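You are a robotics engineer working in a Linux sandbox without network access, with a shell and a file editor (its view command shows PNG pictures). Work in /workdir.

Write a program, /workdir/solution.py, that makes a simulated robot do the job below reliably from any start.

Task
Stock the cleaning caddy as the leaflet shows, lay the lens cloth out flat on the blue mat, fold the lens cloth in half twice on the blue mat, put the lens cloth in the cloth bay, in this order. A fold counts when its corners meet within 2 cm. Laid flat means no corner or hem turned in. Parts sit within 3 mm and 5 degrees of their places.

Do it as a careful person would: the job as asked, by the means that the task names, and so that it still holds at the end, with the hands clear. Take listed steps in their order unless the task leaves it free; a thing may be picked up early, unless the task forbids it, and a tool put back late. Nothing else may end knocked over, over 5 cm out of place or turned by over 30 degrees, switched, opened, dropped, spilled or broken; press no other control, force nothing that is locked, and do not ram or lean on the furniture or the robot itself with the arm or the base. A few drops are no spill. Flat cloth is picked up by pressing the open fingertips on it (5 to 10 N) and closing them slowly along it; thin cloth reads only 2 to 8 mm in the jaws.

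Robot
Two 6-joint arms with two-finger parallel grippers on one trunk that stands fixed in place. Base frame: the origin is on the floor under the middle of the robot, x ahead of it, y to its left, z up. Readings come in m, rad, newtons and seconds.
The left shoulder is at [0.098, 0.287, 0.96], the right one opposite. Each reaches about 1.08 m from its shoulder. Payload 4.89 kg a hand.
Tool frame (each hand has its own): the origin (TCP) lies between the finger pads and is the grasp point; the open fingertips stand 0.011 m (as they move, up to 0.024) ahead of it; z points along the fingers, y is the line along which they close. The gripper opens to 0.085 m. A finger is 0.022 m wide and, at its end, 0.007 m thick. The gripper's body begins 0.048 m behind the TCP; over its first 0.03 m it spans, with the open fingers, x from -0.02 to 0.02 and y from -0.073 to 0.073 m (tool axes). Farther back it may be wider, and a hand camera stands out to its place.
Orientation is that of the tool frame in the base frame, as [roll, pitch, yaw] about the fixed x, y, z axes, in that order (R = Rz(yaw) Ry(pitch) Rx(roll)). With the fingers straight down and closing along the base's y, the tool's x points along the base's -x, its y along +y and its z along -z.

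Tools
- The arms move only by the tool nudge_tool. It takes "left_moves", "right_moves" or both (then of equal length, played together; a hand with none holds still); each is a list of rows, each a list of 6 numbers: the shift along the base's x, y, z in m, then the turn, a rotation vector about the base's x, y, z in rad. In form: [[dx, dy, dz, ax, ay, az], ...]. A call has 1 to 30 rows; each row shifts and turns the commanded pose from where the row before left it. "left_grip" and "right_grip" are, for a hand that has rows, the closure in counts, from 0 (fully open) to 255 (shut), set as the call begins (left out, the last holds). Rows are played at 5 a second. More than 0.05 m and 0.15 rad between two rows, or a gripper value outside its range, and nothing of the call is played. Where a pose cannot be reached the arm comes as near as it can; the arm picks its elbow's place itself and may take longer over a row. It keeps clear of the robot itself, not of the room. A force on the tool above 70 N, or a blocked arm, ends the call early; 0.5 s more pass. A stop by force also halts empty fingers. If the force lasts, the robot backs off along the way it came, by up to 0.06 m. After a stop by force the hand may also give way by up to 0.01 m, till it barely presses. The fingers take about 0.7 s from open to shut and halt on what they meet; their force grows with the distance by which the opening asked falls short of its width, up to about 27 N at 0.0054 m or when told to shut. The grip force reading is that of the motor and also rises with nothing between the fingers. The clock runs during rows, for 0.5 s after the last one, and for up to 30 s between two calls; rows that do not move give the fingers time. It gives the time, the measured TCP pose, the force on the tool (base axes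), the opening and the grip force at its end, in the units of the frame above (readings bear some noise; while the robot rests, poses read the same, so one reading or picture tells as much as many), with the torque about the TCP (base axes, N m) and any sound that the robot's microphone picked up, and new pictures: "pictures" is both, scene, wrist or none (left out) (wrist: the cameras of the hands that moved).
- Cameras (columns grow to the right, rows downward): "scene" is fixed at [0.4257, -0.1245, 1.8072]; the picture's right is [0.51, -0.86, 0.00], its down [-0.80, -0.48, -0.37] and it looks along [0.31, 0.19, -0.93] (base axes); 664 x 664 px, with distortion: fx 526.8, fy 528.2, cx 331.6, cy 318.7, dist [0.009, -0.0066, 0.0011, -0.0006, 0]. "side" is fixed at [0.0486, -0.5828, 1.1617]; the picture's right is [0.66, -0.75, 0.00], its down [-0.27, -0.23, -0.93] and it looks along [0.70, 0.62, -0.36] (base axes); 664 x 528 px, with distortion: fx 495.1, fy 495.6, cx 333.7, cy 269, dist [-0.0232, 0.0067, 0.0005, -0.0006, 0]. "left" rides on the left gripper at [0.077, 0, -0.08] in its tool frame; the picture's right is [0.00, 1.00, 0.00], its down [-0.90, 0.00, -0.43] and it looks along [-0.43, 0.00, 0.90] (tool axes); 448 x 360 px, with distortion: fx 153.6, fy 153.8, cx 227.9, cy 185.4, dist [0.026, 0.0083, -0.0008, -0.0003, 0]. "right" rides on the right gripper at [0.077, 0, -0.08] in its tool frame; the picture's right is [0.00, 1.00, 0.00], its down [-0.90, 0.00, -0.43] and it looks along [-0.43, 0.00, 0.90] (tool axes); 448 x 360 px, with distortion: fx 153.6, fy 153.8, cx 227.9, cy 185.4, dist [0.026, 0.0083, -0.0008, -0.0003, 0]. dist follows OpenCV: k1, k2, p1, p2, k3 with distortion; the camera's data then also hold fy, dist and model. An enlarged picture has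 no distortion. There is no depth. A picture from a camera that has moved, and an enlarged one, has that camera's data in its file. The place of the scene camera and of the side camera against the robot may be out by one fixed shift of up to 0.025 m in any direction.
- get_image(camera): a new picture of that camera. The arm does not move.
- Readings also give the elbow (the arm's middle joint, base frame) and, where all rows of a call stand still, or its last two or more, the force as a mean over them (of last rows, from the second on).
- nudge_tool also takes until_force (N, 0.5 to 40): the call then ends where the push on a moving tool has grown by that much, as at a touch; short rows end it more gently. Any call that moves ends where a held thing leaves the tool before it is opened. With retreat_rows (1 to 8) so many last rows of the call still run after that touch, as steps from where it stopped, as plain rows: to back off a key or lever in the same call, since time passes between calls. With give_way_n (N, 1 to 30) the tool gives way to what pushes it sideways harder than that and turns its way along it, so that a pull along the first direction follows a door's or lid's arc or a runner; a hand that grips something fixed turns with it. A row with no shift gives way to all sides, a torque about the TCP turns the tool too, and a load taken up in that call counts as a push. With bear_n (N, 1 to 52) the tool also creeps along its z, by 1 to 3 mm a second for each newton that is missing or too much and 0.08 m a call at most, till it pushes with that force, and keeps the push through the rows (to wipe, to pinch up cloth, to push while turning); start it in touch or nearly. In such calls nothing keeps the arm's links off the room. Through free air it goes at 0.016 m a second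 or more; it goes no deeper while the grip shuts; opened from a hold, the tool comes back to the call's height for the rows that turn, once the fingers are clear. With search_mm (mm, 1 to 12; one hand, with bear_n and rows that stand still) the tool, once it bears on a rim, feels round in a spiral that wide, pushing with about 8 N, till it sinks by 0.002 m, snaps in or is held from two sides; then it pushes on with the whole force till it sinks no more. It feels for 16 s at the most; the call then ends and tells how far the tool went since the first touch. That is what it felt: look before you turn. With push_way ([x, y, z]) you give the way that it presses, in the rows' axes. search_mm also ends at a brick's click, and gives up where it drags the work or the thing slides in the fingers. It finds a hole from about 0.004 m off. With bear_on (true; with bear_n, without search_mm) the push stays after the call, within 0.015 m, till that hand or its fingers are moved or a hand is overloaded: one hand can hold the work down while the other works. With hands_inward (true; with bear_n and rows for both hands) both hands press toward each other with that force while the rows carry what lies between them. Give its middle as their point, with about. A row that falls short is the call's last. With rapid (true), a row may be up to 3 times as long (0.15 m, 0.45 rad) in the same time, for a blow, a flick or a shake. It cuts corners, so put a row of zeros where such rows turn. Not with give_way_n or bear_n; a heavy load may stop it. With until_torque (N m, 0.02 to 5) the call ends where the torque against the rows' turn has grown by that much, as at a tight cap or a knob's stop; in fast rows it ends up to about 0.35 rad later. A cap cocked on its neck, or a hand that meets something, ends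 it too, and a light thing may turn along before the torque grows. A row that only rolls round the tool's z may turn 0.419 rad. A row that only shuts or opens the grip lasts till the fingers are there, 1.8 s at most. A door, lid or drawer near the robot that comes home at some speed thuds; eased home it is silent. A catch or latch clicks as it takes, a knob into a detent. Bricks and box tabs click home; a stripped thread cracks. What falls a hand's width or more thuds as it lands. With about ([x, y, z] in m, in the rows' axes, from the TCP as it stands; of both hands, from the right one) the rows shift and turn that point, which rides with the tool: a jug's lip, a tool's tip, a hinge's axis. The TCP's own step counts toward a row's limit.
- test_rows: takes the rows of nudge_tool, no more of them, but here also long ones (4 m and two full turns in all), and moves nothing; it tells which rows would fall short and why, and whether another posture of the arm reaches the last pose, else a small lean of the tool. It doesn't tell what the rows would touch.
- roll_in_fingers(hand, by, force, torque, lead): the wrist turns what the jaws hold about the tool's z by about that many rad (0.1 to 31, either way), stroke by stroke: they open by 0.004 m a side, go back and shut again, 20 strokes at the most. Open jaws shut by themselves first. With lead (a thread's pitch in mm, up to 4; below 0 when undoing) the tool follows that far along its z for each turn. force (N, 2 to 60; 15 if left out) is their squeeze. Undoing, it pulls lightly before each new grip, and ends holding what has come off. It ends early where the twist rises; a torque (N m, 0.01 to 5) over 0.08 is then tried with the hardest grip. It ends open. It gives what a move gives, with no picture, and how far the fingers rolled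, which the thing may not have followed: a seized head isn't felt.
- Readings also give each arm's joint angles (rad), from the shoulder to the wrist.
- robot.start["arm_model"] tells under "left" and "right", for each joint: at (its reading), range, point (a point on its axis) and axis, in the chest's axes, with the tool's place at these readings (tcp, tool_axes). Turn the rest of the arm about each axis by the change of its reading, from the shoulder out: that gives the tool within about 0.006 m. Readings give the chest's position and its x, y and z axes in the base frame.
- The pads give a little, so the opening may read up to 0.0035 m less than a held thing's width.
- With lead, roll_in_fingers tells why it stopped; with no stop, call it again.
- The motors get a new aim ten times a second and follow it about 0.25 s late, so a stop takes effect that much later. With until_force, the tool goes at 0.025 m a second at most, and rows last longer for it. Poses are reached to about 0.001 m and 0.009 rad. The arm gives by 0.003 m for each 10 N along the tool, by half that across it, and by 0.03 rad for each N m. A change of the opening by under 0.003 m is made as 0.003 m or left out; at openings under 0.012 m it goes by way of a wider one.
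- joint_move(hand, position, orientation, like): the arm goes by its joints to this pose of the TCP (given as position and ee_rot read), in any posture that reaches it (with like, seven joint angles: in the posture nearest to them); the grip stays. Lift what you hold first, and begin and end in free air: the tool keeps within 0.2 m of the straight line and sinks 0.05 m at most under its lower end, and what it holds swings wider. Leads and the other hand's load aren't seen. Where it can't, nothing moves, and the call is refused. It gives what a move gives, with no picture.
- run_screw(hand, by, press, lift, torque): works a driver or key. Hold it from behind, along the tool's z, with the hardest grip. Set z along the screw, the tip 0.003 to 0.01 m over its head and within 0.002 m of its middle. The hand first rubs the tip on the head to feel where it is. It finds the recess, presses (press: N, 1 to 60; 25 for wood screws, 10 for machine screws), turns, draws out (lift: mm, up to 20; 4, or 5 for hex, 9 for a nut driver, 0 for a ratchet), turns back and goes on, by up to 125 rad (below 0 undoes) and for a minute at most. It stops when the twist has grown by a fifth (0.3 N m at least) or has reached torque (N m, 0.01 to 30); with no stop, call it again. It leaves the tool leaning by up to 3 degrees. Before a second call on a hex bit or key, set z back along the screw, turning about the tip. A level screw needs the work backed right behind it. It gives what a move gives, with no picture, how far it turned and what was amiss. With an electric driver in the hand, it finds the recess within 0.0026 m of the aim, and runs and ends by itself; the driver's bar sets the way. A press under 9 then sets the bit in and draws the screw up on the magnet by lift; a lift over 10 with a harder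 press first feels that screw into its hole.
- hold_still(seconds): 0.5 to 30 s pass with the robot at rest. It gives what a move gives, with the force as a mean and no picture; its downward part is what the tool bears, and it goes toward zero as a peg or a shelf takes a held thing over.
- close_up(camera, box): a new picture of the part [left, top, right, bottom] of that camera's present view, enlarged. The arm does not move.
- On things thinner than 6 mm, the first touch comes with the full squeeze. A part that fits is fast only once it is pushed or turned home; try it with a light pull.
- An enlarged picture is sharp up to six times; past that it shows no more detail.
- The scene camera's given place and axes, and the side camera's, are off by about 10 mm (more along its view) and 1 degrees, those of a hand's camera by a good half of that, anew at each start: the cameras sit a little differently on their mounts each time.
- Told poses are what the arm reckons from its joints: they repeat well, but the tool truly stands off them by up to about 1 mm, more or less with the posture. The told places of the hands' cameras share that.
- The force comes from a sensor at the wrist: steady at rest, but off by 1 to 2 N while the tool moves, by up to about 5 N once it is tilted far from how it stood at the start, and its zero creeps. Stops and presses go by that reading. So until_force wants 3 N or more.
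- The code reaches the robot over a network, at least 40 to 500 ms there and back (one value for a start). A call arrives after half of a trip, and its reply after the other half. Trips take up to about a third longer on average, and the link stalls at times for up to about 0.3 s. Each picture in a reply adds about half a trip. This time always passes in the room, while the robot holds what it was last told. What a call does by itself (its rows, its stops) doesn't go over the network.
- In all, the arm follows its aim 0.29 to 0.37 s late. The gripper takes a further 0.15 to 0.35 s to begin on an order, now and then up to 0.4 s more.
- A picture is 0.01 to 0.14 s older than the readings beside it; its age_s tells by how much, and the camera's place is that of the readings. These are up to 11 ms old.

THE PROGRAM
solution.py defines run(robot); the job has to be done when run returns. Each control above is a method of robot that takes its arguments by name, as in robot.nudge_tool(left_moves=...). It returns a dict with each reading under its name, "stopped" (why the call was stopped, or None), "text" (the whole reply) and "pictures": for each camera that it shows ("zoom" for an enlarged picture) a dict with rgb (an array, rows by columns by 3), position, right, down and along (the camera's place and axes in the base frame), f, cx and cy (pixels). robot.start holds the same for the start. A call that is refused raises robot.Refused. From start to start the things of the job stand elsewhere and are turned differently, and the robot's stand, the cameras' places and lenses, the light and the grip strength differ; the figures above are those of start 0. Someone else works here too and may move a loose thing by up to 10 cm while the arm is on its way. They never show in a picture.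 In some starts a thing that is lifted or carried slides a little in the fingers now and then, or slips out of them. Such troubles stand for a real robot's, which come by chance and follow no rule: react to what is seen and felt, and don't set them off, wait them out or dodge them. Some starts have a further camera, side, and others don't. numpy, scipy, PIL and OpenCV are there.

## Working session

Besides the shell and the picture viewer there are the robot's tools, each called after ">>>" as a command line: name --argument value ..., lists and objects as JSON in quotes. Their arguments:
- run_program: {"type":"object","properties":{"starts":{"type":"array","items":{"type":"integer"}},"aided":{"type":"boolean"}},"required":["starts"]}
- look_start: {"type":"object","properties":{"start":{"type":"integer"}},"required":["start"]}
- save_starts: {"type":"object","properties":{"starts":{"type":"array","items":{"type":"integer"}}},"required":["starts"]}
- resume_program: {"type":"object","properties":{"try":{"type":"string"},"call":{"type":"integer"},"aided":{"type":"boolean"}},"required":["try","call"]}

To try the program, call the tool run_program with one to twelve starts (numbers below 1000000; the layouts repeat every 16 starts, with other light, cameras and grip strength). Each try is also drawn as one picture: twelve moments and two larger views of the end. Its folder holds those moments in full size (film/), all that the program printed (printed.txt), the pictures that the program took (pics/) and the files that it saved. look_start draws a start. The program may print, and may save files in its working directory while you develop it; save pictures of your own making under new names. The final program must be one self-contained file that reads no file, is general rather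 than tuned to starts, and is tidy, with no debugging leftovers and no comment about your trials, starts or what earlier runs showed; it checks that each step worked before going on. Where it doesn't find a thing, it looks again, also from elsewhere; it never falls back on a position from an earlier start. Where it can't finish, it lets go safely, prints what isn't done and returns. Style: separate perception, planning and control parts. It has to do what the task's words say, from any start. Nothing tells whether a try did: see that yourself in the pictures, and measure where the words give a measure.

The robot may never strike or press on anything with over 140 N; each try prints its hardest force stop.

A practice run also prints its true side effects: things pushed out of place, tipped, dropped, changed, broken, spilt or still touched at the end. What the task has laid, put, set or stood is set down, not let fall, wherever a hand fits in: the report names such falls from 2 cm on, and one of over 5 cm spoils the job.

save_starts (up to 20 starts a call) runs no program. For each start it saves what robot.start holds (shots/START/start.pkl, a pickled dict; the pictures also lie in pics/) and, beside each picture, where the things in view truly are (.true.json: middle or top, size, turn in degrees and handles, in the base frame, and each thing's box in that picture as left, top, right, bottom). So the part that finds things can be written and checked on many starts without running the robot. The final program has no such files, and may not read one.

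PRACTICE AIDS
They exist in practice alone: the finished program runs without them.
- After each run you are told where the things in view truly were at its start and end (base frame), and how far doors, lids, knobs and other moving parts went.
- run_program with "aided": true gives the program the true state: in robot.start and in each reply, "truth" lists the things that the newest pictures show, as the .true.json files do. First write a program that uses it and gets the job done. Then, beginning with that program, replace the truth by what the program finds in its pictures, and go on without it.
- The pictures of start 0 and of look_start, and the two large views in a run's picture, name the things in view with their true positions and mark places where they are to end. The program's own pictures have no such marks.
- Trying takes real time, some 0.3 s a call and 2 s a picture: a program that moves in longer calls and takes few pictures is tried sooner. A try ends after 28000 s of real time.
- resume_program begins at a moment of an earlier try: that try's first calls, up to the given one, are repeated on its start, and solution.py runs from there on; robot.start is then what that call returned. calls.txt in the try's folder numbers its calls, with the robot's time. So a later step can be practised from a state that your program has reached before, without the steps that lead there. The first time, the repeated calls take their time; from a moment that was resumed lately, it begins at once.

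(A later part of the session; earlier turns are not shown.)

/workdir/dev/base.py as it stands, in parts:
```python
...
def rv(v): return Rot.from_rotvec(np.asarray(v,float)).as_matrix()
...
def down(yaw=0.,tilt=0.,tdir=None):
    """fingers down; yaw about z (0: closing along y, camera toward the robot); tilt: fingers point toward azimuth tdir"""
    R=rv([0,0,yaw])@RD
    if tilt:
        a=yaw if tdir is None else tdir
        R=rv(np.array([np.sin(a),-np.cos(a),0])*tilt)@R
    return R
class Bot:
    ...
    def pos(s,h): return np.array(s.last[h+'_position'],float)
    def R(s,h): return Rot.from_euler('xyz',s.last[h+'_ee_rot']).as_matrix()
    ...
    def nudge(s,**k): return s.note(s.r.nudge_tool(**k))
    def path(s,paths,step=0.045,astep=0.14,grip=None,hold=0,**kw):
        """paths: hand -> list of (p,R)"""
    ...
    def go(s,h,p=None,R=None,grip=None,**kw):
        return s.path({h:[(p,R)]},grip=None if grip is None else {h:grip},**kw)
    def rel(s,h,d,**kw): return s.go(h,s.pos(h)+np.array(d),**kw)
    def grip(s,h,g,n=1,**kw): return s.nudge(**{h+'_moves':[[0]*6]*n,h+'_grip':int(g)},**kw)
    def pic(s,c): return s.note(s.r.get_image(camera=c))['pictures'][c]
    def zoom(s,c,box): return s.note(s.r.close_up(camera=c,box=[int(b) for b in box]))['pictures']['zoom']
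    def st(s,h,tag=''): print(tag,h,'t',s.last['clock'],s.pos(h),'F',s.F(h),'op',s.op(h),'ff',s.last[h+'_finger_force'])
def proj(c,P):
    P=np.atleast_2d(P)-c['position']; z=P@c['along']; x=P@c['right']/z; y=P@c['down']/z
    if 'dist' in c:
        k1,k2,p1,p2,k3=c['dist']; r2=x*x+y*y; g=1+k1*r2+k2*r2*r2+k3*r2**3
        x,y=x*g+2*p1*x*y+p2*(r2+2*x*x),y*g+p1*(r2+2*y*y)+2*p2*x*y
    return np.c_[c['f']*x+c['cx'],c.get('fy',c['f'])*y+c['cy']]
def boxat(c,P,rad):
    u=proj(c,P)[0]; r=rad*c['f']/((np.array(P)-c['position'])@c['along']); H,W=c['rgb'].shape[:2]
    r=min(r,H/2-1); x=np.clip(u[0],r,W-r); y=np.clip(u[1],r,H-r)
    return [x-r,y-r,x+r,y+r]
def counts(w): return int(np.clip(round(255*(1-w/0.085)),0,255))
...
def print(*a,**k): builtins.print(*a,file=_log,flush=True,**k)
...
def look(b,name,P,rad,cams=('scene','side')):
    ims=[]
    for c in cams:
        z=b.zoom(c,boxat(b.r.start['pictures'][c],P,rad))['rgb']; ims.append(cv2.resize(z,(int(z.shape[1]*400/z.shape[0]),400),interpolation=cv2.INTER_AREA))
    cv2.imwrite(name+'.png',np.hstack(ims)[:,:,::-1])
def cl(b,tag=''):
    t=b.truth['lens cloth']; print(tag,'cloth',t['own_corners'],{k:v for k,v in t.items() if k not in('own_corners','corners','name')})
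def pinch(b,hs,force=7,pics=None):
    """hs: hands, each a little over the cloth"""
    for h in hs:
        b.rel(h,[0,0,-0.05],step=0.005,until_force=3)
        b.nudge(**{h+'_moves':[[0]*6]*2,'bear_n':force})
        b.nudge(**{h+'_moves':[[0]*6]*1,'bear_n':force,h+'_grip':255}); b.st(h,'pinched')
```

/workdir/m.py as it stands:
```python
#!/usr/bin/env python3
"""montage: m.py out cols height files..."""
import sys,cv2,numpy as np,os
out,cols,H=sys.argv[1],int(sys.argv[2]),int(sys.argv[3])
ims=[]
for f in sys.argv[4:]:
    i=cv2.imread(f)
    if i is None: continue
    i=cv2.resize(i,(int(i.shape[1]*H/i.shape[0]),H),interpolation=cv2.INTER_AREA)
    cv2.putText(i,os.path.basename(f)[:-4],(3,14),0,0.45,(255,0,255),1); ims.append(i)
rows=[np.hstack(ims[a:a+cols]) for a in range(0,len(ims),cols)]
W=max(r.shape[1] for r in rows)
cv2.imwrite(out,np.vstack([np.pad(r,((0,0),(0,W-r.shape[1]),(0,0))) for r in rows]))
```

View /workdir/v/3.png

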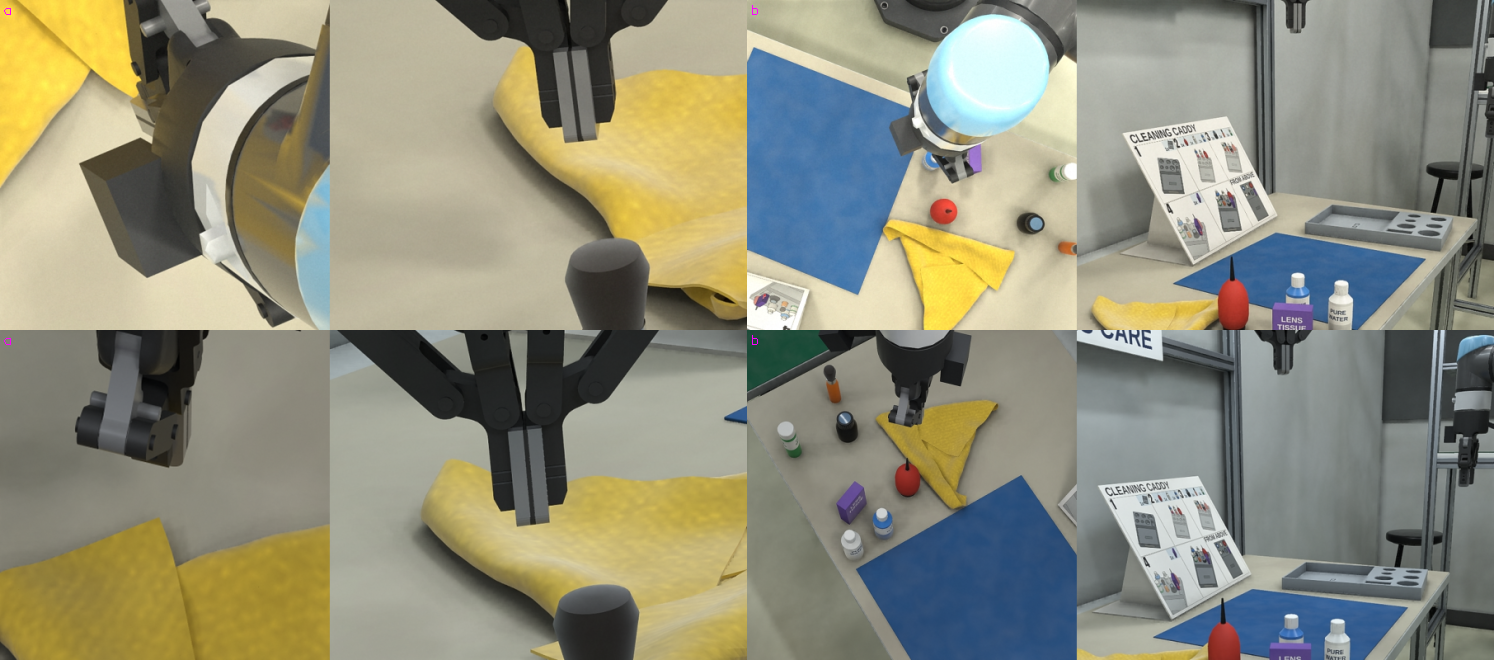

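```bash
cd /workdir && cat > dev/e4.py <<'EOF'
def run(robot):
    b=Bot(robot); cl(b)
    B=np.array(b.truth['lens cloth']['own_corners'][1])
    P=B+[-0.012,0.0,0]
    b.go('right',[0.55,-0.45,1.0])
    b.go('left',[P[0],P[1],0.92],down(0),grip=counts(0.03))
    b.go('left',[P[0],P[1],0.79]); b.st('left')
    b.zoom('left',[150,130,300,250])
    pinch(b,['left'])
    b.zoom('left',[150,170,300,290])
    b.rel('left',[0,0,0.06],step=0.01); b.st('left'); 
    look(b,'a',b.pos('left')-[0,0,0.02],0.08,['side']); cl(b)
    b.go('left',[0.85,0.2,1.05],step=0.02); b.st('left')
    b.go('left',[0.75,0.15,1.22],step=0.02); b.st('left')
    b.go('left',[0.72,0.0,1.22],step=0.02,hold=5); b.st('left')
    for i,y in enumerate((0,0.8,1.6,-0.8,-1.6)):
        b.go('left',R=down(y),hold=5)
        look(b,f'b{i}',[0.72,0.0,1.0],0.25,['side']); cl(b)
EOF
cat dev/base.py dev/e4.py > solution.py
```

```text
(no output)
```

>>> run_program --starts '[14]' --aided true

```text
start 14: the program ran to its end; ended at 43 s after 23 calls; force stops 0; side effects: none; picture: runs/006_start14/film.png
truly, at the start (base frame, m): cleaning caddy middle [0.79, -0.414, 0.755], turned 96.0 degrees; lens cleaner bottle middle [0.714, 0.153, 0.786], turned -45.0 degrees; rinse bottle middle [0.643, 0.147, 0.786], turned -80.0 degrees; air blower middle [0.799, 0.206, 0.801], turned -88.0 degrees; swab tube middle [0.646, 0.393, 0.782], turned -19.0 degrees; lens brush middle [0.775, 0.454, 0.787], turned 88.0 degrees; loupe middle [0.757, 0.372, 0.767], turned 134.0 degrees; lens tissue pack middle [0.684, 0.22, 0.776], turned -158.0 degrees; lens cloth middle [0.906, 0.259, 0.747], its own corners [[0.894, 0.351, 0.756], [0.889, 0.133, 0.741], [0.914, 0.297, 0.744], [0.916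, 0.204, 0.757]], 35% lying open; blue mat top [0.818, -0.075, 0.742], turned -90.0 degrees; cloth bay top [0.855, -0.406, 0.744], turned 96.0 degrees
truly, at the end (base frame, m): cleaning caddy middle [0.79, -0.414, 0.755], turned 96.0 degrees; lens cleaner bottle middle [0.714, 0.153, 0.786], turned -45.0 degrees; rinse bottle middle [0.643, 0.147, 0.786], turned -80.0 degrees; air blower middle [0.799, 0.206, 0.801], turned -88.0 degrees; swab tube middle [0.646, 0.393, 0.782], turned -19.0 degrees; lens brush middle [0.775, 0.454, 0.787], turned 88.0 degrees; loupe middle [0.757, 0.372, 0.767], turned 134.0 degrees; lens tissue pack middle [0.684, 0.22, 0.776], turned -158.0 degrees; lens cloth middle [0.906, 0.259, 0.747], its own corners [[0.893, 0.35, 0.757], [0.892, 0.119, 0.742], [0.914, 0.297, 0.744], [0.915, 0.204, 0.757]], 37% lying open; blue mat top [0.818, -0.075, 0.742], turned -90.0 degrees; cloth bay top [0.855, -0.406, 0.744], turned 96.0 degrees
```

```bash
cd /workdir; d=$(ls -d runs/*/ | tail -1); cat $d/log.txt | cut -c1-220; ./m.py v/3.png 4 300 $(ls $d/pics/*zoom.png | head -2) $d/a.png $d/b?.png
```

```text
 cloth [[0.894, 0.351, 0.756], [0.889, 0.133, 0.741], [0.914, 0.297, 0.744], [0.916, 0.204, 0.757]] {'centre': [0.906, 0.259, 0.747], 'top_z': 0.766, 'lies_open': 0.35}
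 left t 5.6 [0.8778 0.1331 0.7891] F [ 0.6 -0.1  0. ] op 0.0304 ff 0.1
stopped: stopped in row 7 (left hand): the force on the tool changed by as much as was asked; the commanded pose now lies on the row's line, as far along as the tool got
pinched left t 14.7 [0.8775 0.1327 0.7651] F [-1.3  0.3  5.8] op 0.0003 ff 1.4
 left t 16.8 [0.8773 0.1328 0.8221] F [-0.1  0.4 -0.6] op 0.0003 ff 0.0
 cloth [[0.893, 0.35, 0.757], [0.892, 0.119, 0.742], [0.914, 0.297, 0.744], [0.915, 0.204, 0.757]] {'centre': [0.906, 0.259, 0.747], 'top_z': 0.764, 'lies_open': 0.37}
 left t 20.1 [0.8501 0.2006 1.0495] F [ 0.4 -0.5 -0.8] op 0.0003 ff 0.1
 left t 23.0 [0.7494 0.1495 1.2202] F [ 0.7 -0.3 -0.4] op 0.0003 ff 0.1
 left t 24.7 [0.7315 0.0659 1.2186] F [ 1.2 -0.4  0.5] op 0.0003 ff 0.0
 cloth [[0.893, 0.35, 0.757], [0.892, 0.119, 0.742], [0.914, 0.297, 0.744], [0.915, 0.204, 0.757]] {'centre': [0.906, 0.259, 0.747], 'top_z': 0.764, 'lies_open': 0.37}
 cloth [[0.893, 0.35, 0.757], [0.892, 0.119, 0.742], [0.914, 0.297, 0.744], [0.915, 0.204, 0.757]] {'centre': [0.906, 0.259, 0.747], 'top_z': 0.764, 'lies_open': 0.37}
 cloth [[0.893, 0.35, 0.757], [0.892, 0.119, 0.742], [0.914, 0.297, 0.744], [0.915, 0.204, 0.757]] {'centre': [0.906, 0.259, 0.747], 'top_z': 0.764, 'lies_open': 0.37}
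 cloth [[0.893, 0.35, 0.757], [0.892, 0.119, 0.742], [0.914, 0.297, 0.744], [0.915, 0.204, 0.757]] {'centre': [0.906, 0.259, 0.747], 'top_z': 0.764, 'lies_open': 0.37}
 cloth [[0.893, 0.35, 0.757], [0.892, 0.119, 0.742], [0.914, 0.297, 0.744], [0.915, 0.204, 0.757]] {'centre': [0.906, 0.259, 0.747], 'top_z': 0.764, 'lies_open': 0.37}
```

View /workdir/v/3.png

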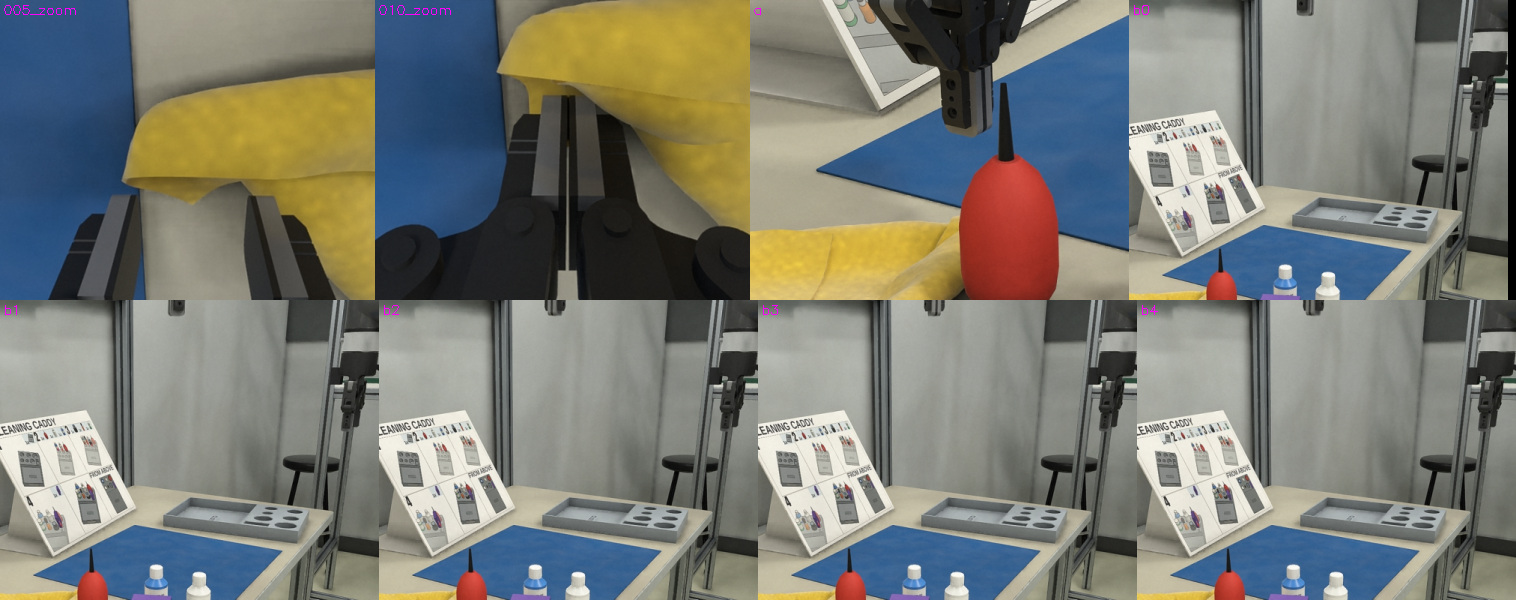

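```bash
cd /workdir && cat >> dev/base.py <<'EOF'
SIGN={'left':1,'right':-1}
def ik(h,p,R):
    """returns (stretch of the arm 0..1+, wrist roll, sine of wrist 2)"""
    s=SIGN[h]; base=np.array([0.06,0.42*s,0.96]); w2=np.asarray(p)-0.242*R[:,2]-base
    r=np.hypot(*w2[:2]); a=np.arctan2(w2[1],w2[0])+s*np.arcsin(min(1,0.134/r))
    u=np.array([np.cos(a),np.sin(a),0]); n=np.array([-u[1],u[0],0])
    a5=np.cross(R[:,2],n); sn=np.linalg.norm(a5); a5/=sn
    w1=w2-0.1*a5
    roll=np.arctan2(np.cross(-a5,R[:,0])@R[:,2],-a5@R[:,0])
    return np.hypot(w1@u,w1[2])/0.817, roll, sn
def radial(h,p):
    d=np.asarray(p)[:2]-[0.06,0.42*SIGN[h]]; return np.arctan2(d[1],d[0])+SIGN[h]*np.arcsin(0.134/np.linalg.norm(d))
def own(b): return np.array(b.truth['lens cloth']['own_corners'])
EOF
cat > dev/e5.py <<'EOF'
def run(robot):
    b=Bot(robot); cl(b)
    A=own(b)[0]
    P=A+[-0.02,-0.025,0]
    b.go('right',[0.55,-0.35,1.0])
    b.go('left',[P[0],P[1],0.92],down(-0.8),grip=counts(0.05))
    b.go('left',[P[0],P[1],0.79]); b.st('left')
    pinch(b,['left'])
    b.grip('left',255); b.st('left')
    b.rel('left',[0,0,0.06],step=0.01); b.st('left'); 
    look(b,'a',b.pos('left')-[0,0,0.02],0.06,['side']); cl(b)
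    b.go('left',[0.85,0.25,1.05],down(-0.3,0.5),step=0.02); b.st('left')
    H=np.array([0.75,0.0,1.22]); b.go('left',H,down(radial('left',H),1.0),step=0.03,hold=8); b.st('left')
    look(b,'b',[0.75,0.0,1.05],0.25,['side']); cl(b)
    C=own(b); T=C[np.argmin(C[:,2])]; R=down(radial('right',T),1.5); print(T,ik('right',T,R))
    b.go('right',T+[0,0,0.015]-0.12*R[:,2],R,grip=0,pictures='wrist'); T=own(b)[np.argmin(C[:,2])]
    b.go('right',T+[0,0,0.015]+0.003*R[:,2],R,step=0.02,pictures='wrist'); b.st('right'); cl(b)
    b.grip('right',255,pictures='wrist'); b.st('right')
    look(b,'c',b.pos('right'),0.08,['side']); cl(b)
    p=b.pos('right')
    b.path({'left':[([0.75,0.1,1.15],None)],'right':[([0.75,-0.05,1.12],None)]},step=0.02)
    b.grip('left',0); b.path({'left':[([0.62,0.3,1.15],None)],'right':[([0.75,-0.05,1.25],None)]},step=0.02,hold=8); b.st('right')
    look(b,'d',[0.75,-0.05,1.05],0.25,['side']); cl(b)
EOF
cat dev/base.py dev/e5.py > solution.py
```

```text
(no output)
```

>>> run_program --starts '[14]' --aided true

```text
start 14: the program ran to its end; ended at 39 s after 20 calls; force stops 0; side effects: cc cloth is still touched; picture: runs/007_start14/film.png
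truly, at the start (base frame, m): cleaning caddy middle [0.79, -0.414, 0.755], turned 96.0 degrees; lens cleaner bottle middle [0.714, 0.153, 0.786], turned -45.0 degrees; rinse bottle middle [0.643, 0.147, 0.786], turned -80.0 degrees; air blower middle [0.799, 0.206, 0.801], turned -88.0 degrees; swab tube middle [0.646, 0.393, 0.782], turned -19.0 degrees; lens brush middle [0.775, 0.454, 0.787], turned 88.0 degrees; loupe middle [0.757, 0.372, 0.767], turned 134.0 degrees; lens tissue pack middle [0.684, 0.22, 0.776], turned -158.0 degrees; lens cloth middle [0.906, 0.259, 0.747], its own corners [[0.894, 0.351, 0.756], [0.889, 0.133, 0.741], [0.914, 0.297, 0.744], [0.916, 0.204, 0.757]], 35% lying open; blue mat top [0.818, -0.075, 0.742], turned -90.0 degrees; cloth bay top [0.855, -0.406, 0.744], turned 96.0 degrees
truly, at the end (base frame, m): cleaning caddy middle [0.79, -0.414, 0.755], turned 96.0 degrees; lens cleaner bottle middle [0.714, 0.153, 0.786], turned -45.0 degrees; rinse bottle middle [0.643, 0.147, 0.786], turned -80.0 degrees; air blower middle [0.799, 0.206, 0.801], turned -88.0 degrees; swab tube middle [0.646, 0.393, 0.782], turned -19.0 degrees; lens brush middle [0.775, 0.454, 0.787], turned 88.0 degrees; loupe middle [0.757, 0.372, 0.767], turned 134.0 degrees; lens tissue pack middle [0.684, 0.22, 0.776], turned -158.0 degrees; lens cloth middle [0.77, -0.036, 1.075], its own corners [[0.79, -0.054, 1.018], [0.755, -0.065, 1.258], [0.833, 0.003, 0.998], [0.719, -0.043, 0.886]], 16% lying open; blue mat top [0.818, -0.075, 0.742], turned -90.0 degrees; cloth bay top [0.855, -0.406, 0.744], turned 96.0 degrees
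```

```bash
cd /workdir; d=$(ls -d runs/*/ | tail -1); cat $d/log.txt | cut -c1-220; ./m.py v/3.png 4 300  $d/[a-d].png $(ls $d/pics/*right.png | tail -3)
```

```text
 cloth [[0.894, 0.351, 0.756], [0.889, 0.133, 0.741], [0.914, 0.297, 0.744], [0.916, 0.204, 0.757]] {'centre': [0.906, 0.259, 0.747], 'top_z': 0.766, 'lies_open': 0.35}
 left t 5.1 [0.8741 0.3262 0.7906] F [ 0.3 -0.3  0.6] op 0.0506 ff 0.0
stopped: stopped in row 8 (left hand): the force on the tool changed by as much as was asked; the commanded pose now lies on the row's line, as far along as the tool got
pinched left t 11.9 [0.8749 0.3257 0.7673] F [ 1.7 -1.6  7.4] op 0.007 ff 37.4
 left t 12.8 [0.8749 0.3257 0.7673] F [ 1.5 -1.5  7.5] op 0.007 ff 37.6
 left t 14.8 [0.8744 0.3263 0.8239] F [ 0.3  0.2 -0.6] op 0.0051 ff 28.4
 cloth [[0.871, 0.333, 0.796], [0.893, 0.137, 0.741], [0.909, 0.282, 0.752], [0.901, 0.221, 0.751]] {'centre': [0.906, 0.264, 0.763], 'top_z': 0.821, 'lies_open': 0.29}
 left t 18.2 [0.8502 0.2489 1.0492] F [ 1.6 -1.3 -0.7] op 0.0048 ff 28.0
 left t 22.8 [0.7503 0.0009 1.2194] F [ 2.3 -1.2  0.2] op 0.0048 ff 27.7
 cloth [[0.765, -0.004, 1.2], [0.745, -0.086, 1.01], [0.803, -0.065, 1.15], [0.805, -0.065, 1.156]] {'centre': [0.79, -0.017, 1.133], 'top_z': 1.227, 'lies_open': 0.12}
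[ 0.745 -0.086  1.01 ] (np.float64(0.6154333970147593), np.float64(-2.249832848188721e-17), np.float64(1.0))
 right t 28.0 [ 0.749  -0.0861  1.0254] F [1.6 0.1 0.6] op 0.0851 ff 0.1
 cloth [[0.765, -0.004, 1.2], [0.755, -0.085, 1.01], [0.804, -0.065, 1.15], [0.805, -0.065, 1.156]] {'centre': [0.791, -0.018, 1.133], 'top_z': 1.227, 'lies_open': 0.12}
 right t 30.2 [ 0.7491 -0.0862  1.0256] F [2.3 0.1 0.6] op 0.0 ff 35.3
 cloth [[0.765, -0.004, 1.2], [0.801, -0.097, 1.017], [0.808, -0.064, 1.15], [0.808, -0.064, 1.156]] {'centre': [0.793, -0.02, 1.134], 'top_z': 1.227, 'lies_open': 0.12}
 right t 39.2 [ 0.751  -0.0497  1.2501] F [2.4 0.3 0.5] op 0.0 ff 35.1
 cloth [[0.79, -0.052, 1.018], [0.755, -0.065, 1.258], [0.838, 0.002, 0.998], [0.718, -0.044, 0.886]] {'centre': [0.771, -0.036, 1.075], 'top_z': 1.27, 'lies_open': 0.16}
```

View /workdir/v/3.png

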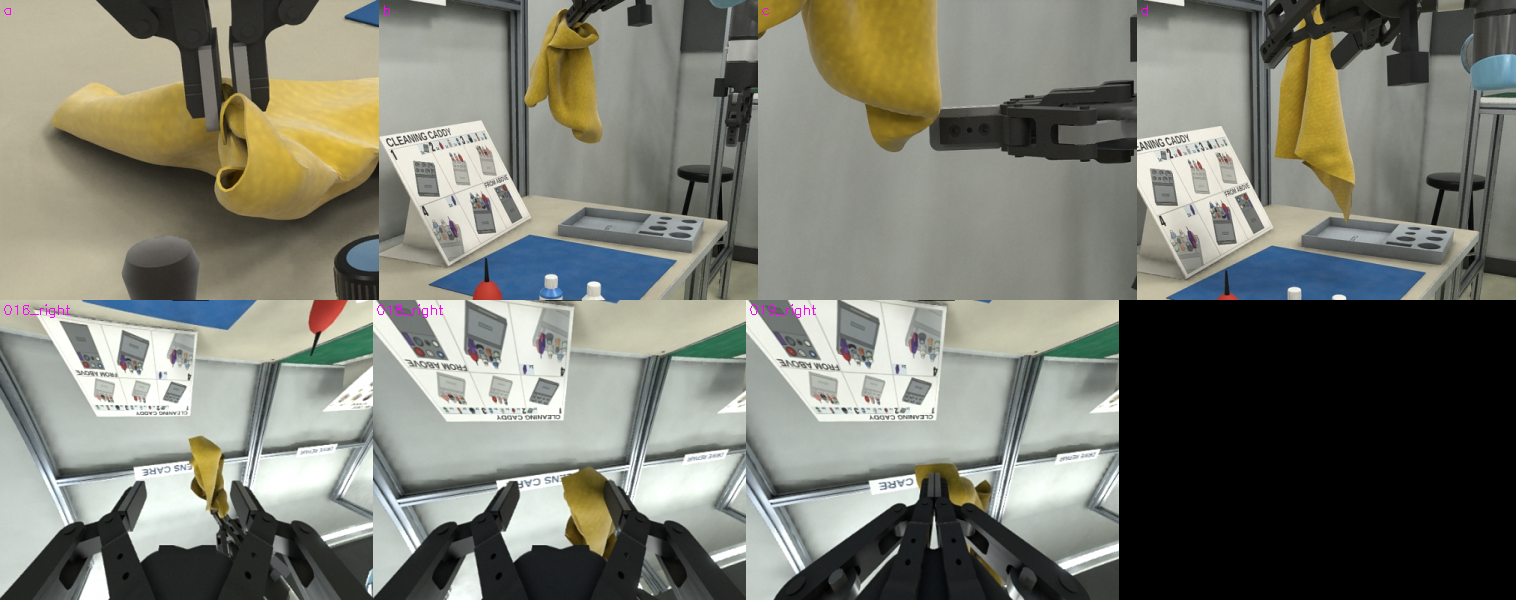

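```bash
cd /workdir && cat > dev/e6.py <<'EOF'
def run(robot):
    b=Bot(robot); D={'start':robot.start}; t0=time.time()
    b.path({'left':[([0.42,0.55,1.05],down(0))],'right':[([0.42,-0.55,1.05],down(0))]})
    S=D['scene']=b.pic('scene'); T=dict(b.truth); D['truth']=T
    M=np.array(T['blue mat']['top']); C=np.array(T['cleaning caddy']['centre'])
    D['z_mat']=b.zoom('scene',boxat(S,M,0.30))
    D['z_items']=b.zoom('scene',boxat(S,M+[-0.02,0.40,0],0.30))
    D['z_caddy']=b.zoom('scene',boxat(S,C,0.22))
    D['z_cloth']=b.zoom('scene',boxat(S,T['lens cloth']['centre'],0.18))
    D['views']=[]
    for k,(dx,dy,z,yaw) in enumerate([(-0.12,0.22,1.0,-1.4),(-0.1,0.17,0.96,0),(-0.1,0.14,0.96,1.4)]):
        r=b.path({'left':[(M*[1,1,0]+[dx,dy,z],down(yaw))],'right':[(M*[1,1,0]+[dx,-dy,z],down(-yaw))]},pictures='wrist',hold=1)
        for h in ('left','right'):
            D['views'].append((h,b.pos(h),b.R(h),r['pictures'][h])); b.st(h)
    a=np.radians(T['cleaning caddy']['yaw']); H=C+rv([0,0,a])@[0,0.095,0]; H[2]=0.88; H[0]-=0.0
    I=np.array(T['rinse bottle']['centre']); I[2]=0.90
    r=b.path({'left':[(I,down(0))],'right':[(H,down(0))]},pictures='wrist',hold=1)
    for h in ('left','right'):
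        D['near_'+h]=(b.pos(h),b.R(h),r['pictures'][h],b.zoom(h,[128,60,328,220]))
    D['truth_end']=dict(b.truth)
    pickle.dump(D,open('data.pkl','wb')); print('real',t0,time.time())
EOF
cat dev/base.py dev/e6.py > solution.py
```

```text
(no output)
```

>>> run_program --starts '[16,19,22,24,29,31]' --aided true

```text
start 16: the program ran to its end; ended at 17 s after 12 calls; force stops 0; side effects: none; picture: runs/008_start16/film.png
truly, at the start (base frame, m): cleaning caddy middle [0.836, -0.302, 0.756], turned -15.0 degrees; lens cleaner bottle middle [0.793, 0.25, 0.786], turned 87.0 degrees; rinse bottle middle [0.762, 0.351, 0.786], turned 49.0 degrees; air blower middle [0.714, 0.223, 0.801], turned 127.0 degrees; swab tube middle [0.655, 0.355, 0.782], turned 132.0 degrees; lens brush middle [0.679, 0.546, 0.787], turned -170.0 degrees; loupe middle [0.78, 0.508, 0.767], turned 140.0 degrees; lens tissue pack middle [0.764, 0.445, 0.776], turned -10.0 degrees; lens cloth middle [0.885, 0.273, 0.747], its own corners [[0.877, 0.367, 0.756], [0.86, 0.147, 0.743], [0.894, 0.31, 0.744], [0.891, 0.218, 0.756]], 35% lying open; blue mat top [0.818, -0.025, 0.742], turned -90.0 degrees; cloth bay top [0.819, -0.366, 0.745], turned -15.0 degrees
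truly, at the end (base frame, m): cleaning caddy middle [0.836, -0.302, 0.756], turned -15.0 degrees; lens cleaner bottle middle [0.793, 0.25, 0.786], turned 87.0 degrees; rinse bottle middle [0.762, 0.351, 0.786], turned 49.0 degrees; air blower middle [0.714, 0.223, 0.801], turned 127.0 degrees; swab tube middle [0.655, 0.355, 0.782], turned 132.0 degrees; lens brush middle [0.679, 0.546, 0.787], turned -170.0 degrees; loupe middle [0.78, 0.508, 0.767], turned 140.0 degrees; lens tissue pack middle [0.764, 0.445, 0.776], turned -10.0 degrees; lens cloth middle [0.885, 0.273, 0.747], its own corners [[0.877, 0.367, 0.756], [0.86, 0.147, 0.743], [0.894, 0.31, 0.744], [0.891, 0.218, 0.756]], 35% lying open; blue mat top [0.818, -0.025, 0.742], turned -90.0 degrees; cloth bay top [0.819, -0.366, 0.745], turned -15.0 degrees; leaflet middle [1.154, -0.06, 0.873], turned -94.0 degrees

start 19: the program ran to its end; ended at 20 s after 12 calls; force stops 0; side effects: none; picture: runs/008_start19/film.png
truly, at the start (base frame, m): cleaning caddy middle [0.934, -0.315, 0.757], turned 166.0 degrees; lens cleaner bottle middle [0.828, 0.141, 0.786], turned -151.0 degrees; rinse bottle middle [0.694, 0.27, 0.786], turned 1.0 degrees; air blower middle [0.764, 0.269, 0.801], turned -110.0 degrees; swab tube middle [0.788, 0.378, 0.782], turned 87.0 degrees; lens brush middle [0.679, 0.149, 0.787], turned 100.0 degrees; loupe middle [0.702, 0.395, 0.767], turned -155.0 degrees; lens tissue pack middle [0.75, 0.144, 0.776], turned 6.0 degrees; lens cloth middle [0.969, 0.25, 0.747], its own corners [[0.96, 0.342, 0.756], [0.947, 0.125, 0.742], [0.979, 0.288, 0.744], [0.977, 0.195, 0.757]], 35% lying open; blue mat top [0.868, -0.125, 0.742], turned -90.0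 degrees; cloth bay top [0.95, -0.251, 0.747], turned 166.0 degrees
truly, at the end (base frame, m): cleaning caddy middle [0.934, -0.315, 0.757], turned 166.0 degrees; lens cleaner bottle middle [0.828, 0.141, 0.786], turned -151.0 degrees; rinse bottle middle [0.694, 0.27, 0.786], turned 1.0 degrees; air blower middle [0.764, 0.269, 0.801], turned -110.0 degrees; swab tube middle [0.788, 0.378, 0.782], turned 87.0 degrees; lens brush middle [0.679, 0.149, 0.787], turned 100.0 degrees; loupe middle [0.702, 0.395, 0.767], turned -155.0 degrees; lens tissue pack middle [0.75, 0.144, 0.776], turned 6.0 degrees; lens cloth middle [0.969, 0.25, 0.747], its own corners [[0.96, 0.342, 0.756], [0.947, 0.125, 0.742], [0.979, 0.288, 0.744], [0.977, 0.195, 0.757]], 35% lying open; blue mat top [0.868, -0.125, 0.742], turned -90.0 degrees; cloth bay top [0.95, -0.251, 0.747], turned 166.0 degrees; leaflet middle [1.226, -0.242, 0.873], turned -92.0 degrees

start 22: the program ran to its end; ended at 17 s after 12 calls; force stops 0; side effects: none; picture: runs/008_start22/film.png
truly, at the start (base frame, m): cleaning caddy middle [0.843, -0.274, 0.756], turned -172.0 degrees; lens cleaner bottle middle [0.772, 0.504, 0.786], turned 102.0 degrees; rinse bottle middle [0.64, 0.395, 0.786], turned 120.0 degrees; air blower middle [0.745, 0.399, 0.801], turned -9.0 degrees; swab tube middle [0.64, 0.33, 0.782], turned -84.0 degrees; lens brush middle [0.651, 0.464, 0.787], turned 94.0 degrees; loupe middle [0.705, 0.258, 0.767], turned -180.0 degrees; lens tissue pack middle [0.627, 0.246, 0.776], turned 33.0 degrees; lens cloth middle [0.907, 0.359, 0.747], its own corners [[0.894, 0.451, 0.756], [0.889, 0.233, 0.741], [0.914, 0.397, 0.744], [0.916, 0.304, 0.757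]], 35% lying open; blue mat top [0.818, 0.025, 0.742], turned -90.0 degrees; cloth bay top [0.834, -0.209, 0.746], turned -172.0 degrees
truly, at the end (base frame, m): cleaning caddy middle [0.843, -0.274, 0.756], turned -172.0 degrees; lens cleaner bottle middle [0.772, 0.504, 0.786], turned 102.0 degrees; rinse bottle middle [0.64, 0.395, 0.786], turned 120.0 degrees; air blower middle [0.745, 0.399, 0.801], turned -9.0 degrees; swab tube middle [0.64, 0.33, 0.782], turned -84.0 degrees; lens brush middle [0.651, 0.464, 0.787], turned 94.0 degrees; loupe middle [0.705, 0.258, 0.767], turned -180.0 degrees; lens tissue pack middle [0.627, 0.246, 0.776], turned 33.0 degrees; lens cloth middle [0.907, 0.359, 0.747], its own corners [[0.894, 0.451, 0.756], [0.889, 0.233, 0.741], [0.914, 0.397, 0.744], [0.916, 0.304, 0.757]], 35% lying open; blue mat top [0.818, 0.025, 0.742], turned -90.0 degrees; cloth bay top [0.834, -0.209, 0.746], turned -172.0 degrees

start 24: the program ran to its end; ended at 18 s after 12 calls; force stops 0; side effects: none; picture: runs/008_start24/film.png
truly, at the start (base frame, m): cleaning caddy middle [0.825, -0.312, 0.757], turned 54.0 degrees; lens cleaner bottle middle [0.688, 0.447, 0.786], turned -2.0 degrees; rinse bottle middle [0.701, 0.133, 0.786], turned -79.0 degrees; air blower middle [0.873, 0.402, 0.801], turned 1.0 degrees; swab tube middle [0.78, 0.204, 0.782], turned -33.0 degrees; lens brush middle [0.675, 0.184, 0.787], turned 79.0 degrees; loupe middle [0.78, 0.476, 0.767], turned -174.0 degrees; lens tissue pack middle [0.653, 0.286, 0.776], turned 173.0 degrees; lens cloth middle [0.906, 0.259, 0.747], its own corners [[0.894, 0.351, 0.756], [0.889, 0.133, 0.741], [0.914, 0.297, 0.744], [0.916, 0.204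, 0.757]], 35% lying open; blue mat top [0.818, -0.075, 0.742], turned -90.0 degrees; cloth bay top [0.878, -0.351, 0.745], turned 54.0 degrees
truly, at the end (base frame, m): cleaning caddy middle [0.825, -0.312, 0.757], turned 54.0 degrees; lens cleaner bottle middle [0.688, 0.447, 0.786], turned -2.0 degrees; rinse bottle middle [0.701, 0.133, 0.786], turned -79.0 degrees; air blower middle [0.873, 0.402, 0.801], turned 1.0 degrees; swab tube middle [0.78, 0.204, 0.782], turned -33.0 degrees; lens brush middle [0.675, 0.184, 0.787], turned 79.0 degrees; loupe middle [0.78, 0.476, 0.767], turned -174.0 degrees; lens tissue pack middle [0.653, 0.286, 0.776], turned 173.0 degrees; lens cloth middle [0.906, 0.259, 0.747], its own corners [[0.894, 0.351, 0.756], [0.889, 0.133, 0.741], [0.914, 0.297, 0.744], [0.916, 0.204, 0.757]], 35% lying open; blue mat top [0.818, -0.075, 0.742], turned -90.0 degrees; cloth bay top [0.878, -0.351, 0.745], turned 54.0 degrees; leaflet middle [1.147, -0.195, 0.873], turned -89.0 degrees

start 29: the program ran to its end; ended at 20 s after 12 calls; force stops 0; side effects: none; picture: runs/008_start29/film.png
truly, at the start (base frame, m): cleaning caddy middle [0.843, -0.288, 0.757], turned -151.0 degrees; lens cleaner bottle middle [0.678, 0.263, 0.786], turned -14.0 degrees; rinse bottle middle [0.657, 0.201, 0.786], turned 150.0 degrees; air blower middle [0.857, 0.455, 0.801], turned 11.0 degrees; swab tube middle [0.782, 0.26, 0.782], turned -53.0 degrees; lens brush middle [0.817, 0.16, 0.787], turned -98.0 degrees; loupe middle [0.723, 0.409, 0.767], turned -57.0 degrees; lens tissue pack middle [0.736, 0.174, 0.776], turned 180.0 degrees; lens cloth middle [0.887, 0.239, 0.747], its own corners [[0.874, 0.336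, 0.756], [0.871, 0.108, 0.743], [0.895, 0.278, 0.744], [0.896, 0.183, 0.757]], 34% lying open; blue mat top [0.818, -0.075, 0.742], turned -90.0 degrees; cloth bay top [0.811, -0.23, 0.746], turned -151.0 degrees
truly, at the end (base frame, m): cleaning caddy middle [0.843, -0.288, 0.757], turned -151.0 degrees; lens cleaner bottle middle [0.678, 0.263, 0.786], turned -14.0 degrees; rinse bottle middle [0.657, 0.201, 0.786], turned 150.0 degrees; air blower middle [0.857, 0.455, 0.801], turned 11.0 degrees; swab tube middle [0.782, 0.26, 0.782], turned -53.0 degrees; lens brush middle [0.817, 0.16, 0.787], turned -98.0 degrees; loupe middle [0.723, 0.409, 0.767], turned -57.0 degrees; lens tissue pack middle [0.736, 0.174, 0.776], turned 180.0 degrees; lens cloth middle [0.887, 0.239, 0.747], its own corners [[0.874, 0.336, 0.756], [0.871, 0.108, 0.743], [0.895, 0.278, 0.744], [0.896, 0.183, 0.757]], 34% lying open; blue mat top [0.818, -0.075, 0.742], turned -90.0 degrees; cloth bay top [0.811, -0.23, 0.746], turned -151.0 degrees; leaflet middle [1.164, -0.178, 0.873], turned -95.0 degrees

start 31: the program ran to its end; ended at 23 s after 12 calls; force stops 0; side effects: none; picture: runs/008_start31/film.png
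truly, at the start (base frame, m): cleaning caddy middle [0.797, -0.316, 0.757], turned 174.0 degrees; lens cleaner bottle middle [0.732, 0.125, 0.786], turned -106.0 degrees; rinse bottle middle [0.705, 0.235, 0.786], turned -34.0 degrees; air blower middle [0.844, 0.424, 0.801], turned 172.0 degrees; swab tube middle [0.763, 0.375, 0.782], turned -76.0 degrees; lens brush middle [0.784, 0.122, 0.787], turned -87.0 degrees; loupe middle [0.789, 0.305, 0.767], turned -111.0 degrees; lens tissue pack middle [0.857, 0.113, 0.776], turned 90.0 degrees; lens cloth middle [0.956, 0.209, 0.747], its own corners [[0.944, 0.301, 0.756], [0.939, 0.083, 0.741], [0.964, 0.247, 0.744], [0.966, 0.154, 0.757]], 35% lying open; blue mat top [0.868, -0.125, 0.742], turned -90.0 degrees; cloth bay top [0.804, -0.25, 0.747], turned 174.0 degrees
truly, at the end (base frame, m): cleaning caddy middle [0.797, -0.316, 0.757], turned 174.0 degrees; lens cleaner bottle middle [0.732, 0.125, 0.786], turned -106.0 degrees; rinse bottle middle [0.705, 0.235, 0.786], turned -34.0 degrees; air blower middle [0.844, 0.424, 0.801], turned 172.0 degrees; swab tube middle [0.763, 0.375, 0.782], turned -76.0 degrees; lens brush middle [0.784, 0.122, 0.787], turned -87.0 degrees; loupe middle [0.789, 0.305, 0.767], turned -111.0 degrees; lens tissue pack middle [0.857, 0.113, 0.776], turned 90.0 degrees; lens cloth middle [0.956, 0.209, 0.747], its own corners [[0.944, 0.301, 0.756], [0.939, 0.083, 0.741], [0.964, 0.247, 0.744], [0.966, 0.154, 0.757]], 35% lying open; blue mat top [0.868, -0.125, 0.742], turned -90.0 degrees; cloth bay top [0.804, -0.25, 0.747], turned 174.0 degrees
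```

```bash
cd /workdir; grep real runs/008*/log.txt; grep -h stopped runs/008*/log.txt; d=runs/008_start16; ls $d/pics/*.png | tr '\n' ' '; ./m.py v/3.png 4 280  $(ls $d/pics/*.png | grep -v 000_ | tail -10)
```

```text
runs/008_start16/log.txt:real 1798247133.4345872 1798247169.6550374
runs/008_start19/log.txt:real 1798247133.688012 1798247171.2165093
runs/008_start22/log.txt:real 1798247135.258276 1798247171.1129298
runs/008_start24/log.txt:real 1798247133.8154101 1798247172.4096594
runs/008_start29/log.txt:real 1798247135.6257255 1798247176.1870682
runs/008_start31/log.txt:real 1798247133.986692 1798247174.971564
runs/008_start16/pics/000_left.png runs/008_start16/pics/000_right.png runs/008_start16/pics/000_scene.png runs/008_start16/pics/000_side.png runs/008_start16/pics/002_scene.png runs/008_start16/pics/003_zoom.png runs/008_start16/pics/004_zoom.png runs/008_start16/pics/005_zoom.png runs/008_start16/pics/006_zoom.png runs/008_start16/pics/007_left.png runs/008_start16/pics/007_right.png runs/008_start16/pics/008_left.png runs/008_start16/pics/008_right.png runs/008_start16/pics/010_left.png runs/008_start16/pics/010_right.png runs/008_start16/pics/011_left.png runs/008_start16/pics/011_right.png runs/008_start16/pics/013_zoom.png runs/008_start16/pics/014_zoom.png 
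```

View /workdir/v/3.png

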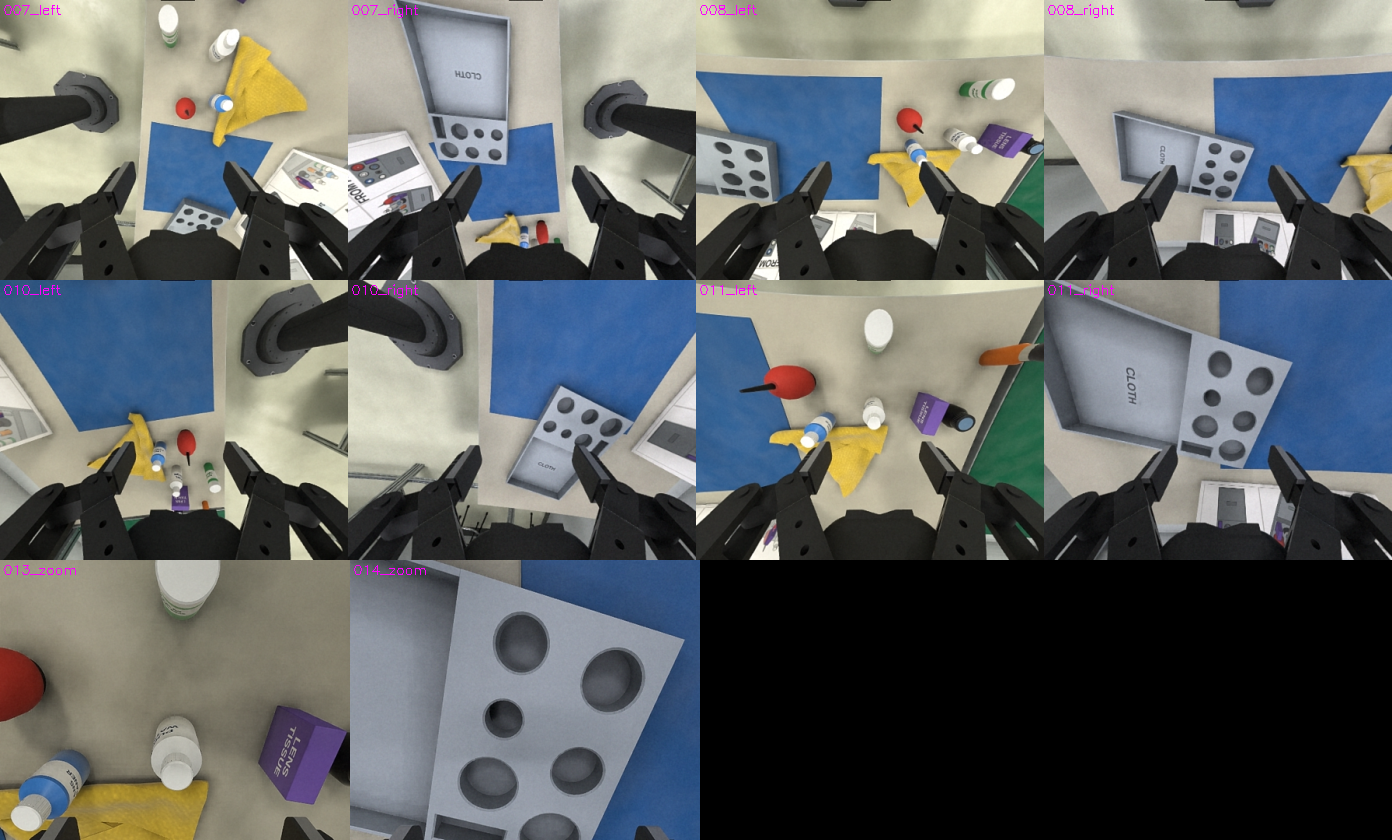

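```bash
cd /workdir && cat >> dev/base.py <<'EOF'
import os
def variant(): return int(os.getcwd().split('start')[-1].split('_')[0])//16
def park(b): b.path({'left':[([0.42,0.5,1.05],down(0))],'right':[([0.42,-0.5,1.05],down(0))]})
def top(b,name,P=None,rad=0.27):
    P=b.truth['blue mat']['top'] if P is None else P
    z=b.zoom('scene',boxat(b.r.start['pictures']['scene'],P,rad)); cl(b,name)
    for i,u in enumerate(proj(z,own(b))): cv2.circle(z['rgb'],(int(u[0]),int(u[1])),3,(255,0,0),1)
    a=np.arctan2(z['right'][0],-z['right'][1]); H=z['rgb'].shape[0]
    cv2.imwrite(name+'.png',cv2.warpAffine(z['rgb'],cv2.getRotationMatrix2D((H/2,H/2),np.degrees(a),1),(H,H))[:,:,::-1])
def refresh(b): b.zoom('scene',[0,0,664,664])
def hangB(b):
    A=own(b)[0]; P=A+[-0.02,-0.025,0]
    b.path({'right':[([0.55,-0.35,1.0],None)],'left':[([P[0],P[1],0.92],down(-0.8))]},grip={'left':counts(0.05)})
    b.go('left',[P[0],P[1],0.785]); pinch(b,['left'])
    H=np.array([0.75,0.0,1.22])
    b.path({'left':[([0.87,0.3,1.0],down(-0.3,0.4)),(H,down(radial('left',H),1.0))]},step=0.035,hold=5); refresh(b)
    C=own(b); T=C[np.argmin(C[:,2])]; R=down(radial('right',T),1.5)
    b.go('right',T+[0,0,0.015]-0.10*R[:,2],R,grip=0,pictures='wrist'); T=own(b)[np.argmin(C[:,2])]
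    b.go('right',T+[0,0,0.015]+0.003*R[:,2],R,step=0.03); b.grip('right',255); b.st('right')
    b.path({'left':[([0.75,0.1,1.15],None)],'right':[([0.75,-0.05,1.12],None)]},step=0.03)
    b.grip('left',0); b.path({'left':[([0.62,0.35,1.15],None)],'right':[([0.75,-0.05,1.22],None)]},step=0.04,hold=3); refresh(b); cl(b,'hang')
EOF
cat > dev/e7.py <<'EOF'
def run(robot):
    b=Bot(robot); v=variant()
    if v<6: hangB(b)
    if v in (0,1):
        y=[0.3,1.6][v]
        b.path({'right':[([0.5,-0.1,1.2],down(y,0.6,0.3)),([0.5,-0.1,0.80],None)]},hold=2)
        b.path({'right':[([0.62,-0.1,0.78],None),([0.98,-0.1,0.775],None)]},step=0.025)
    if v==2:
        b.path({'right':[([0.93,-0.1,1.14],down(0.3,1.0))]},hold=3)
        b.path({'right':[([0.85,-0.1,1.02],None),([0.58,-0.1,0.78],down(0.3,0.3))]},step=0.03)
    if v==3:
        b.path({'right':[([0.6,-0.1,1.16],down(0.3,1.0))]},hold=3)
        b.nudge(right_moves=[[0.12,0,0.0,0,0,0],[0.13,0,0,0,0,0],[0,0,-0.06,0,0,0],[-0.09,0,-0.11,0,0.2,0],[-0.09,0,-0.11,0,0.2,0],[-0.08,0,-0.09,0,0.2,0]],rapid=True)
    if v in (4,5):
        C=own(b); k=[0,2][v-4]; T=C[k]; R=down(radial('left',T),1.5)
        b.go('left',T+[0,0,0.012]-0.12*R[:,2],R,grip=counts(0.04),pictures='wrist'); T=own(b)[k]
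        b.go('left',T+[0,0,0.012]-0.005*R[:,2],R,step=0.03,pictures='wrist'); b.grip('left',255); b.st('left')
        def both(x,z,t,w=0.135): return {'left':[([x,-0.075+w,z],down(-0.3,t))],'right':[([x,-0.075-w,z],down(0.3,t))]}
        b.path(both(0.8,1.12,1.0),step=0.03,hold=3); look(b,'h',[0.8,-0.075,1.0],0.25,[c for c in ('scene','side') if c in robot.start['pictures']]); cl(b)
        b.path(both(0.93,1.05,1.0),step=0.03,hold=3)
        b.path(both(0.65,0.78,0.6),step=0.03,hold=1)
        b.grip('left',0)
    if v>=6:
        A=own(b)[0]; d=np.array([-0.707,-0.707,0]); P=A+d*[0.011,0.016,0.011][v-6]
        b.path({'right':[([0.55,-0.35,1.0],None)],'left':[([P[0],P[1],0.92],down(0.785))]},grip={'left':counts(0.055)})
        b.go('left',[P[0],P[1],[0.772,0.772,0.767][v-6]],step=0.03); b.zoom('left',[150,140,300,260])
        for w in (0.04,0.028,0.015,0): b.grip('left',counts(w))
        b.zoom('left',[150,140,300,260]); b.st('left')
        H=np.array([0.75,0.0,1.22])
        b.path({'left':[([0.87,0.3,1.0],down(0.3,0.4)),(H,down(radial('left',H),1.0))]},step=0.035,hold=5); refresh(b); cl(b); b.st('left')
        return
    b.grip('right',0); b.path({h:[(b.pos(h)+[0,0,0.1],None)] for h in SIGN}); park(b); top(b,'top')
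EOF
cat dev/base.py dev/e7.py > solution.py
```

```text
(no output)
```

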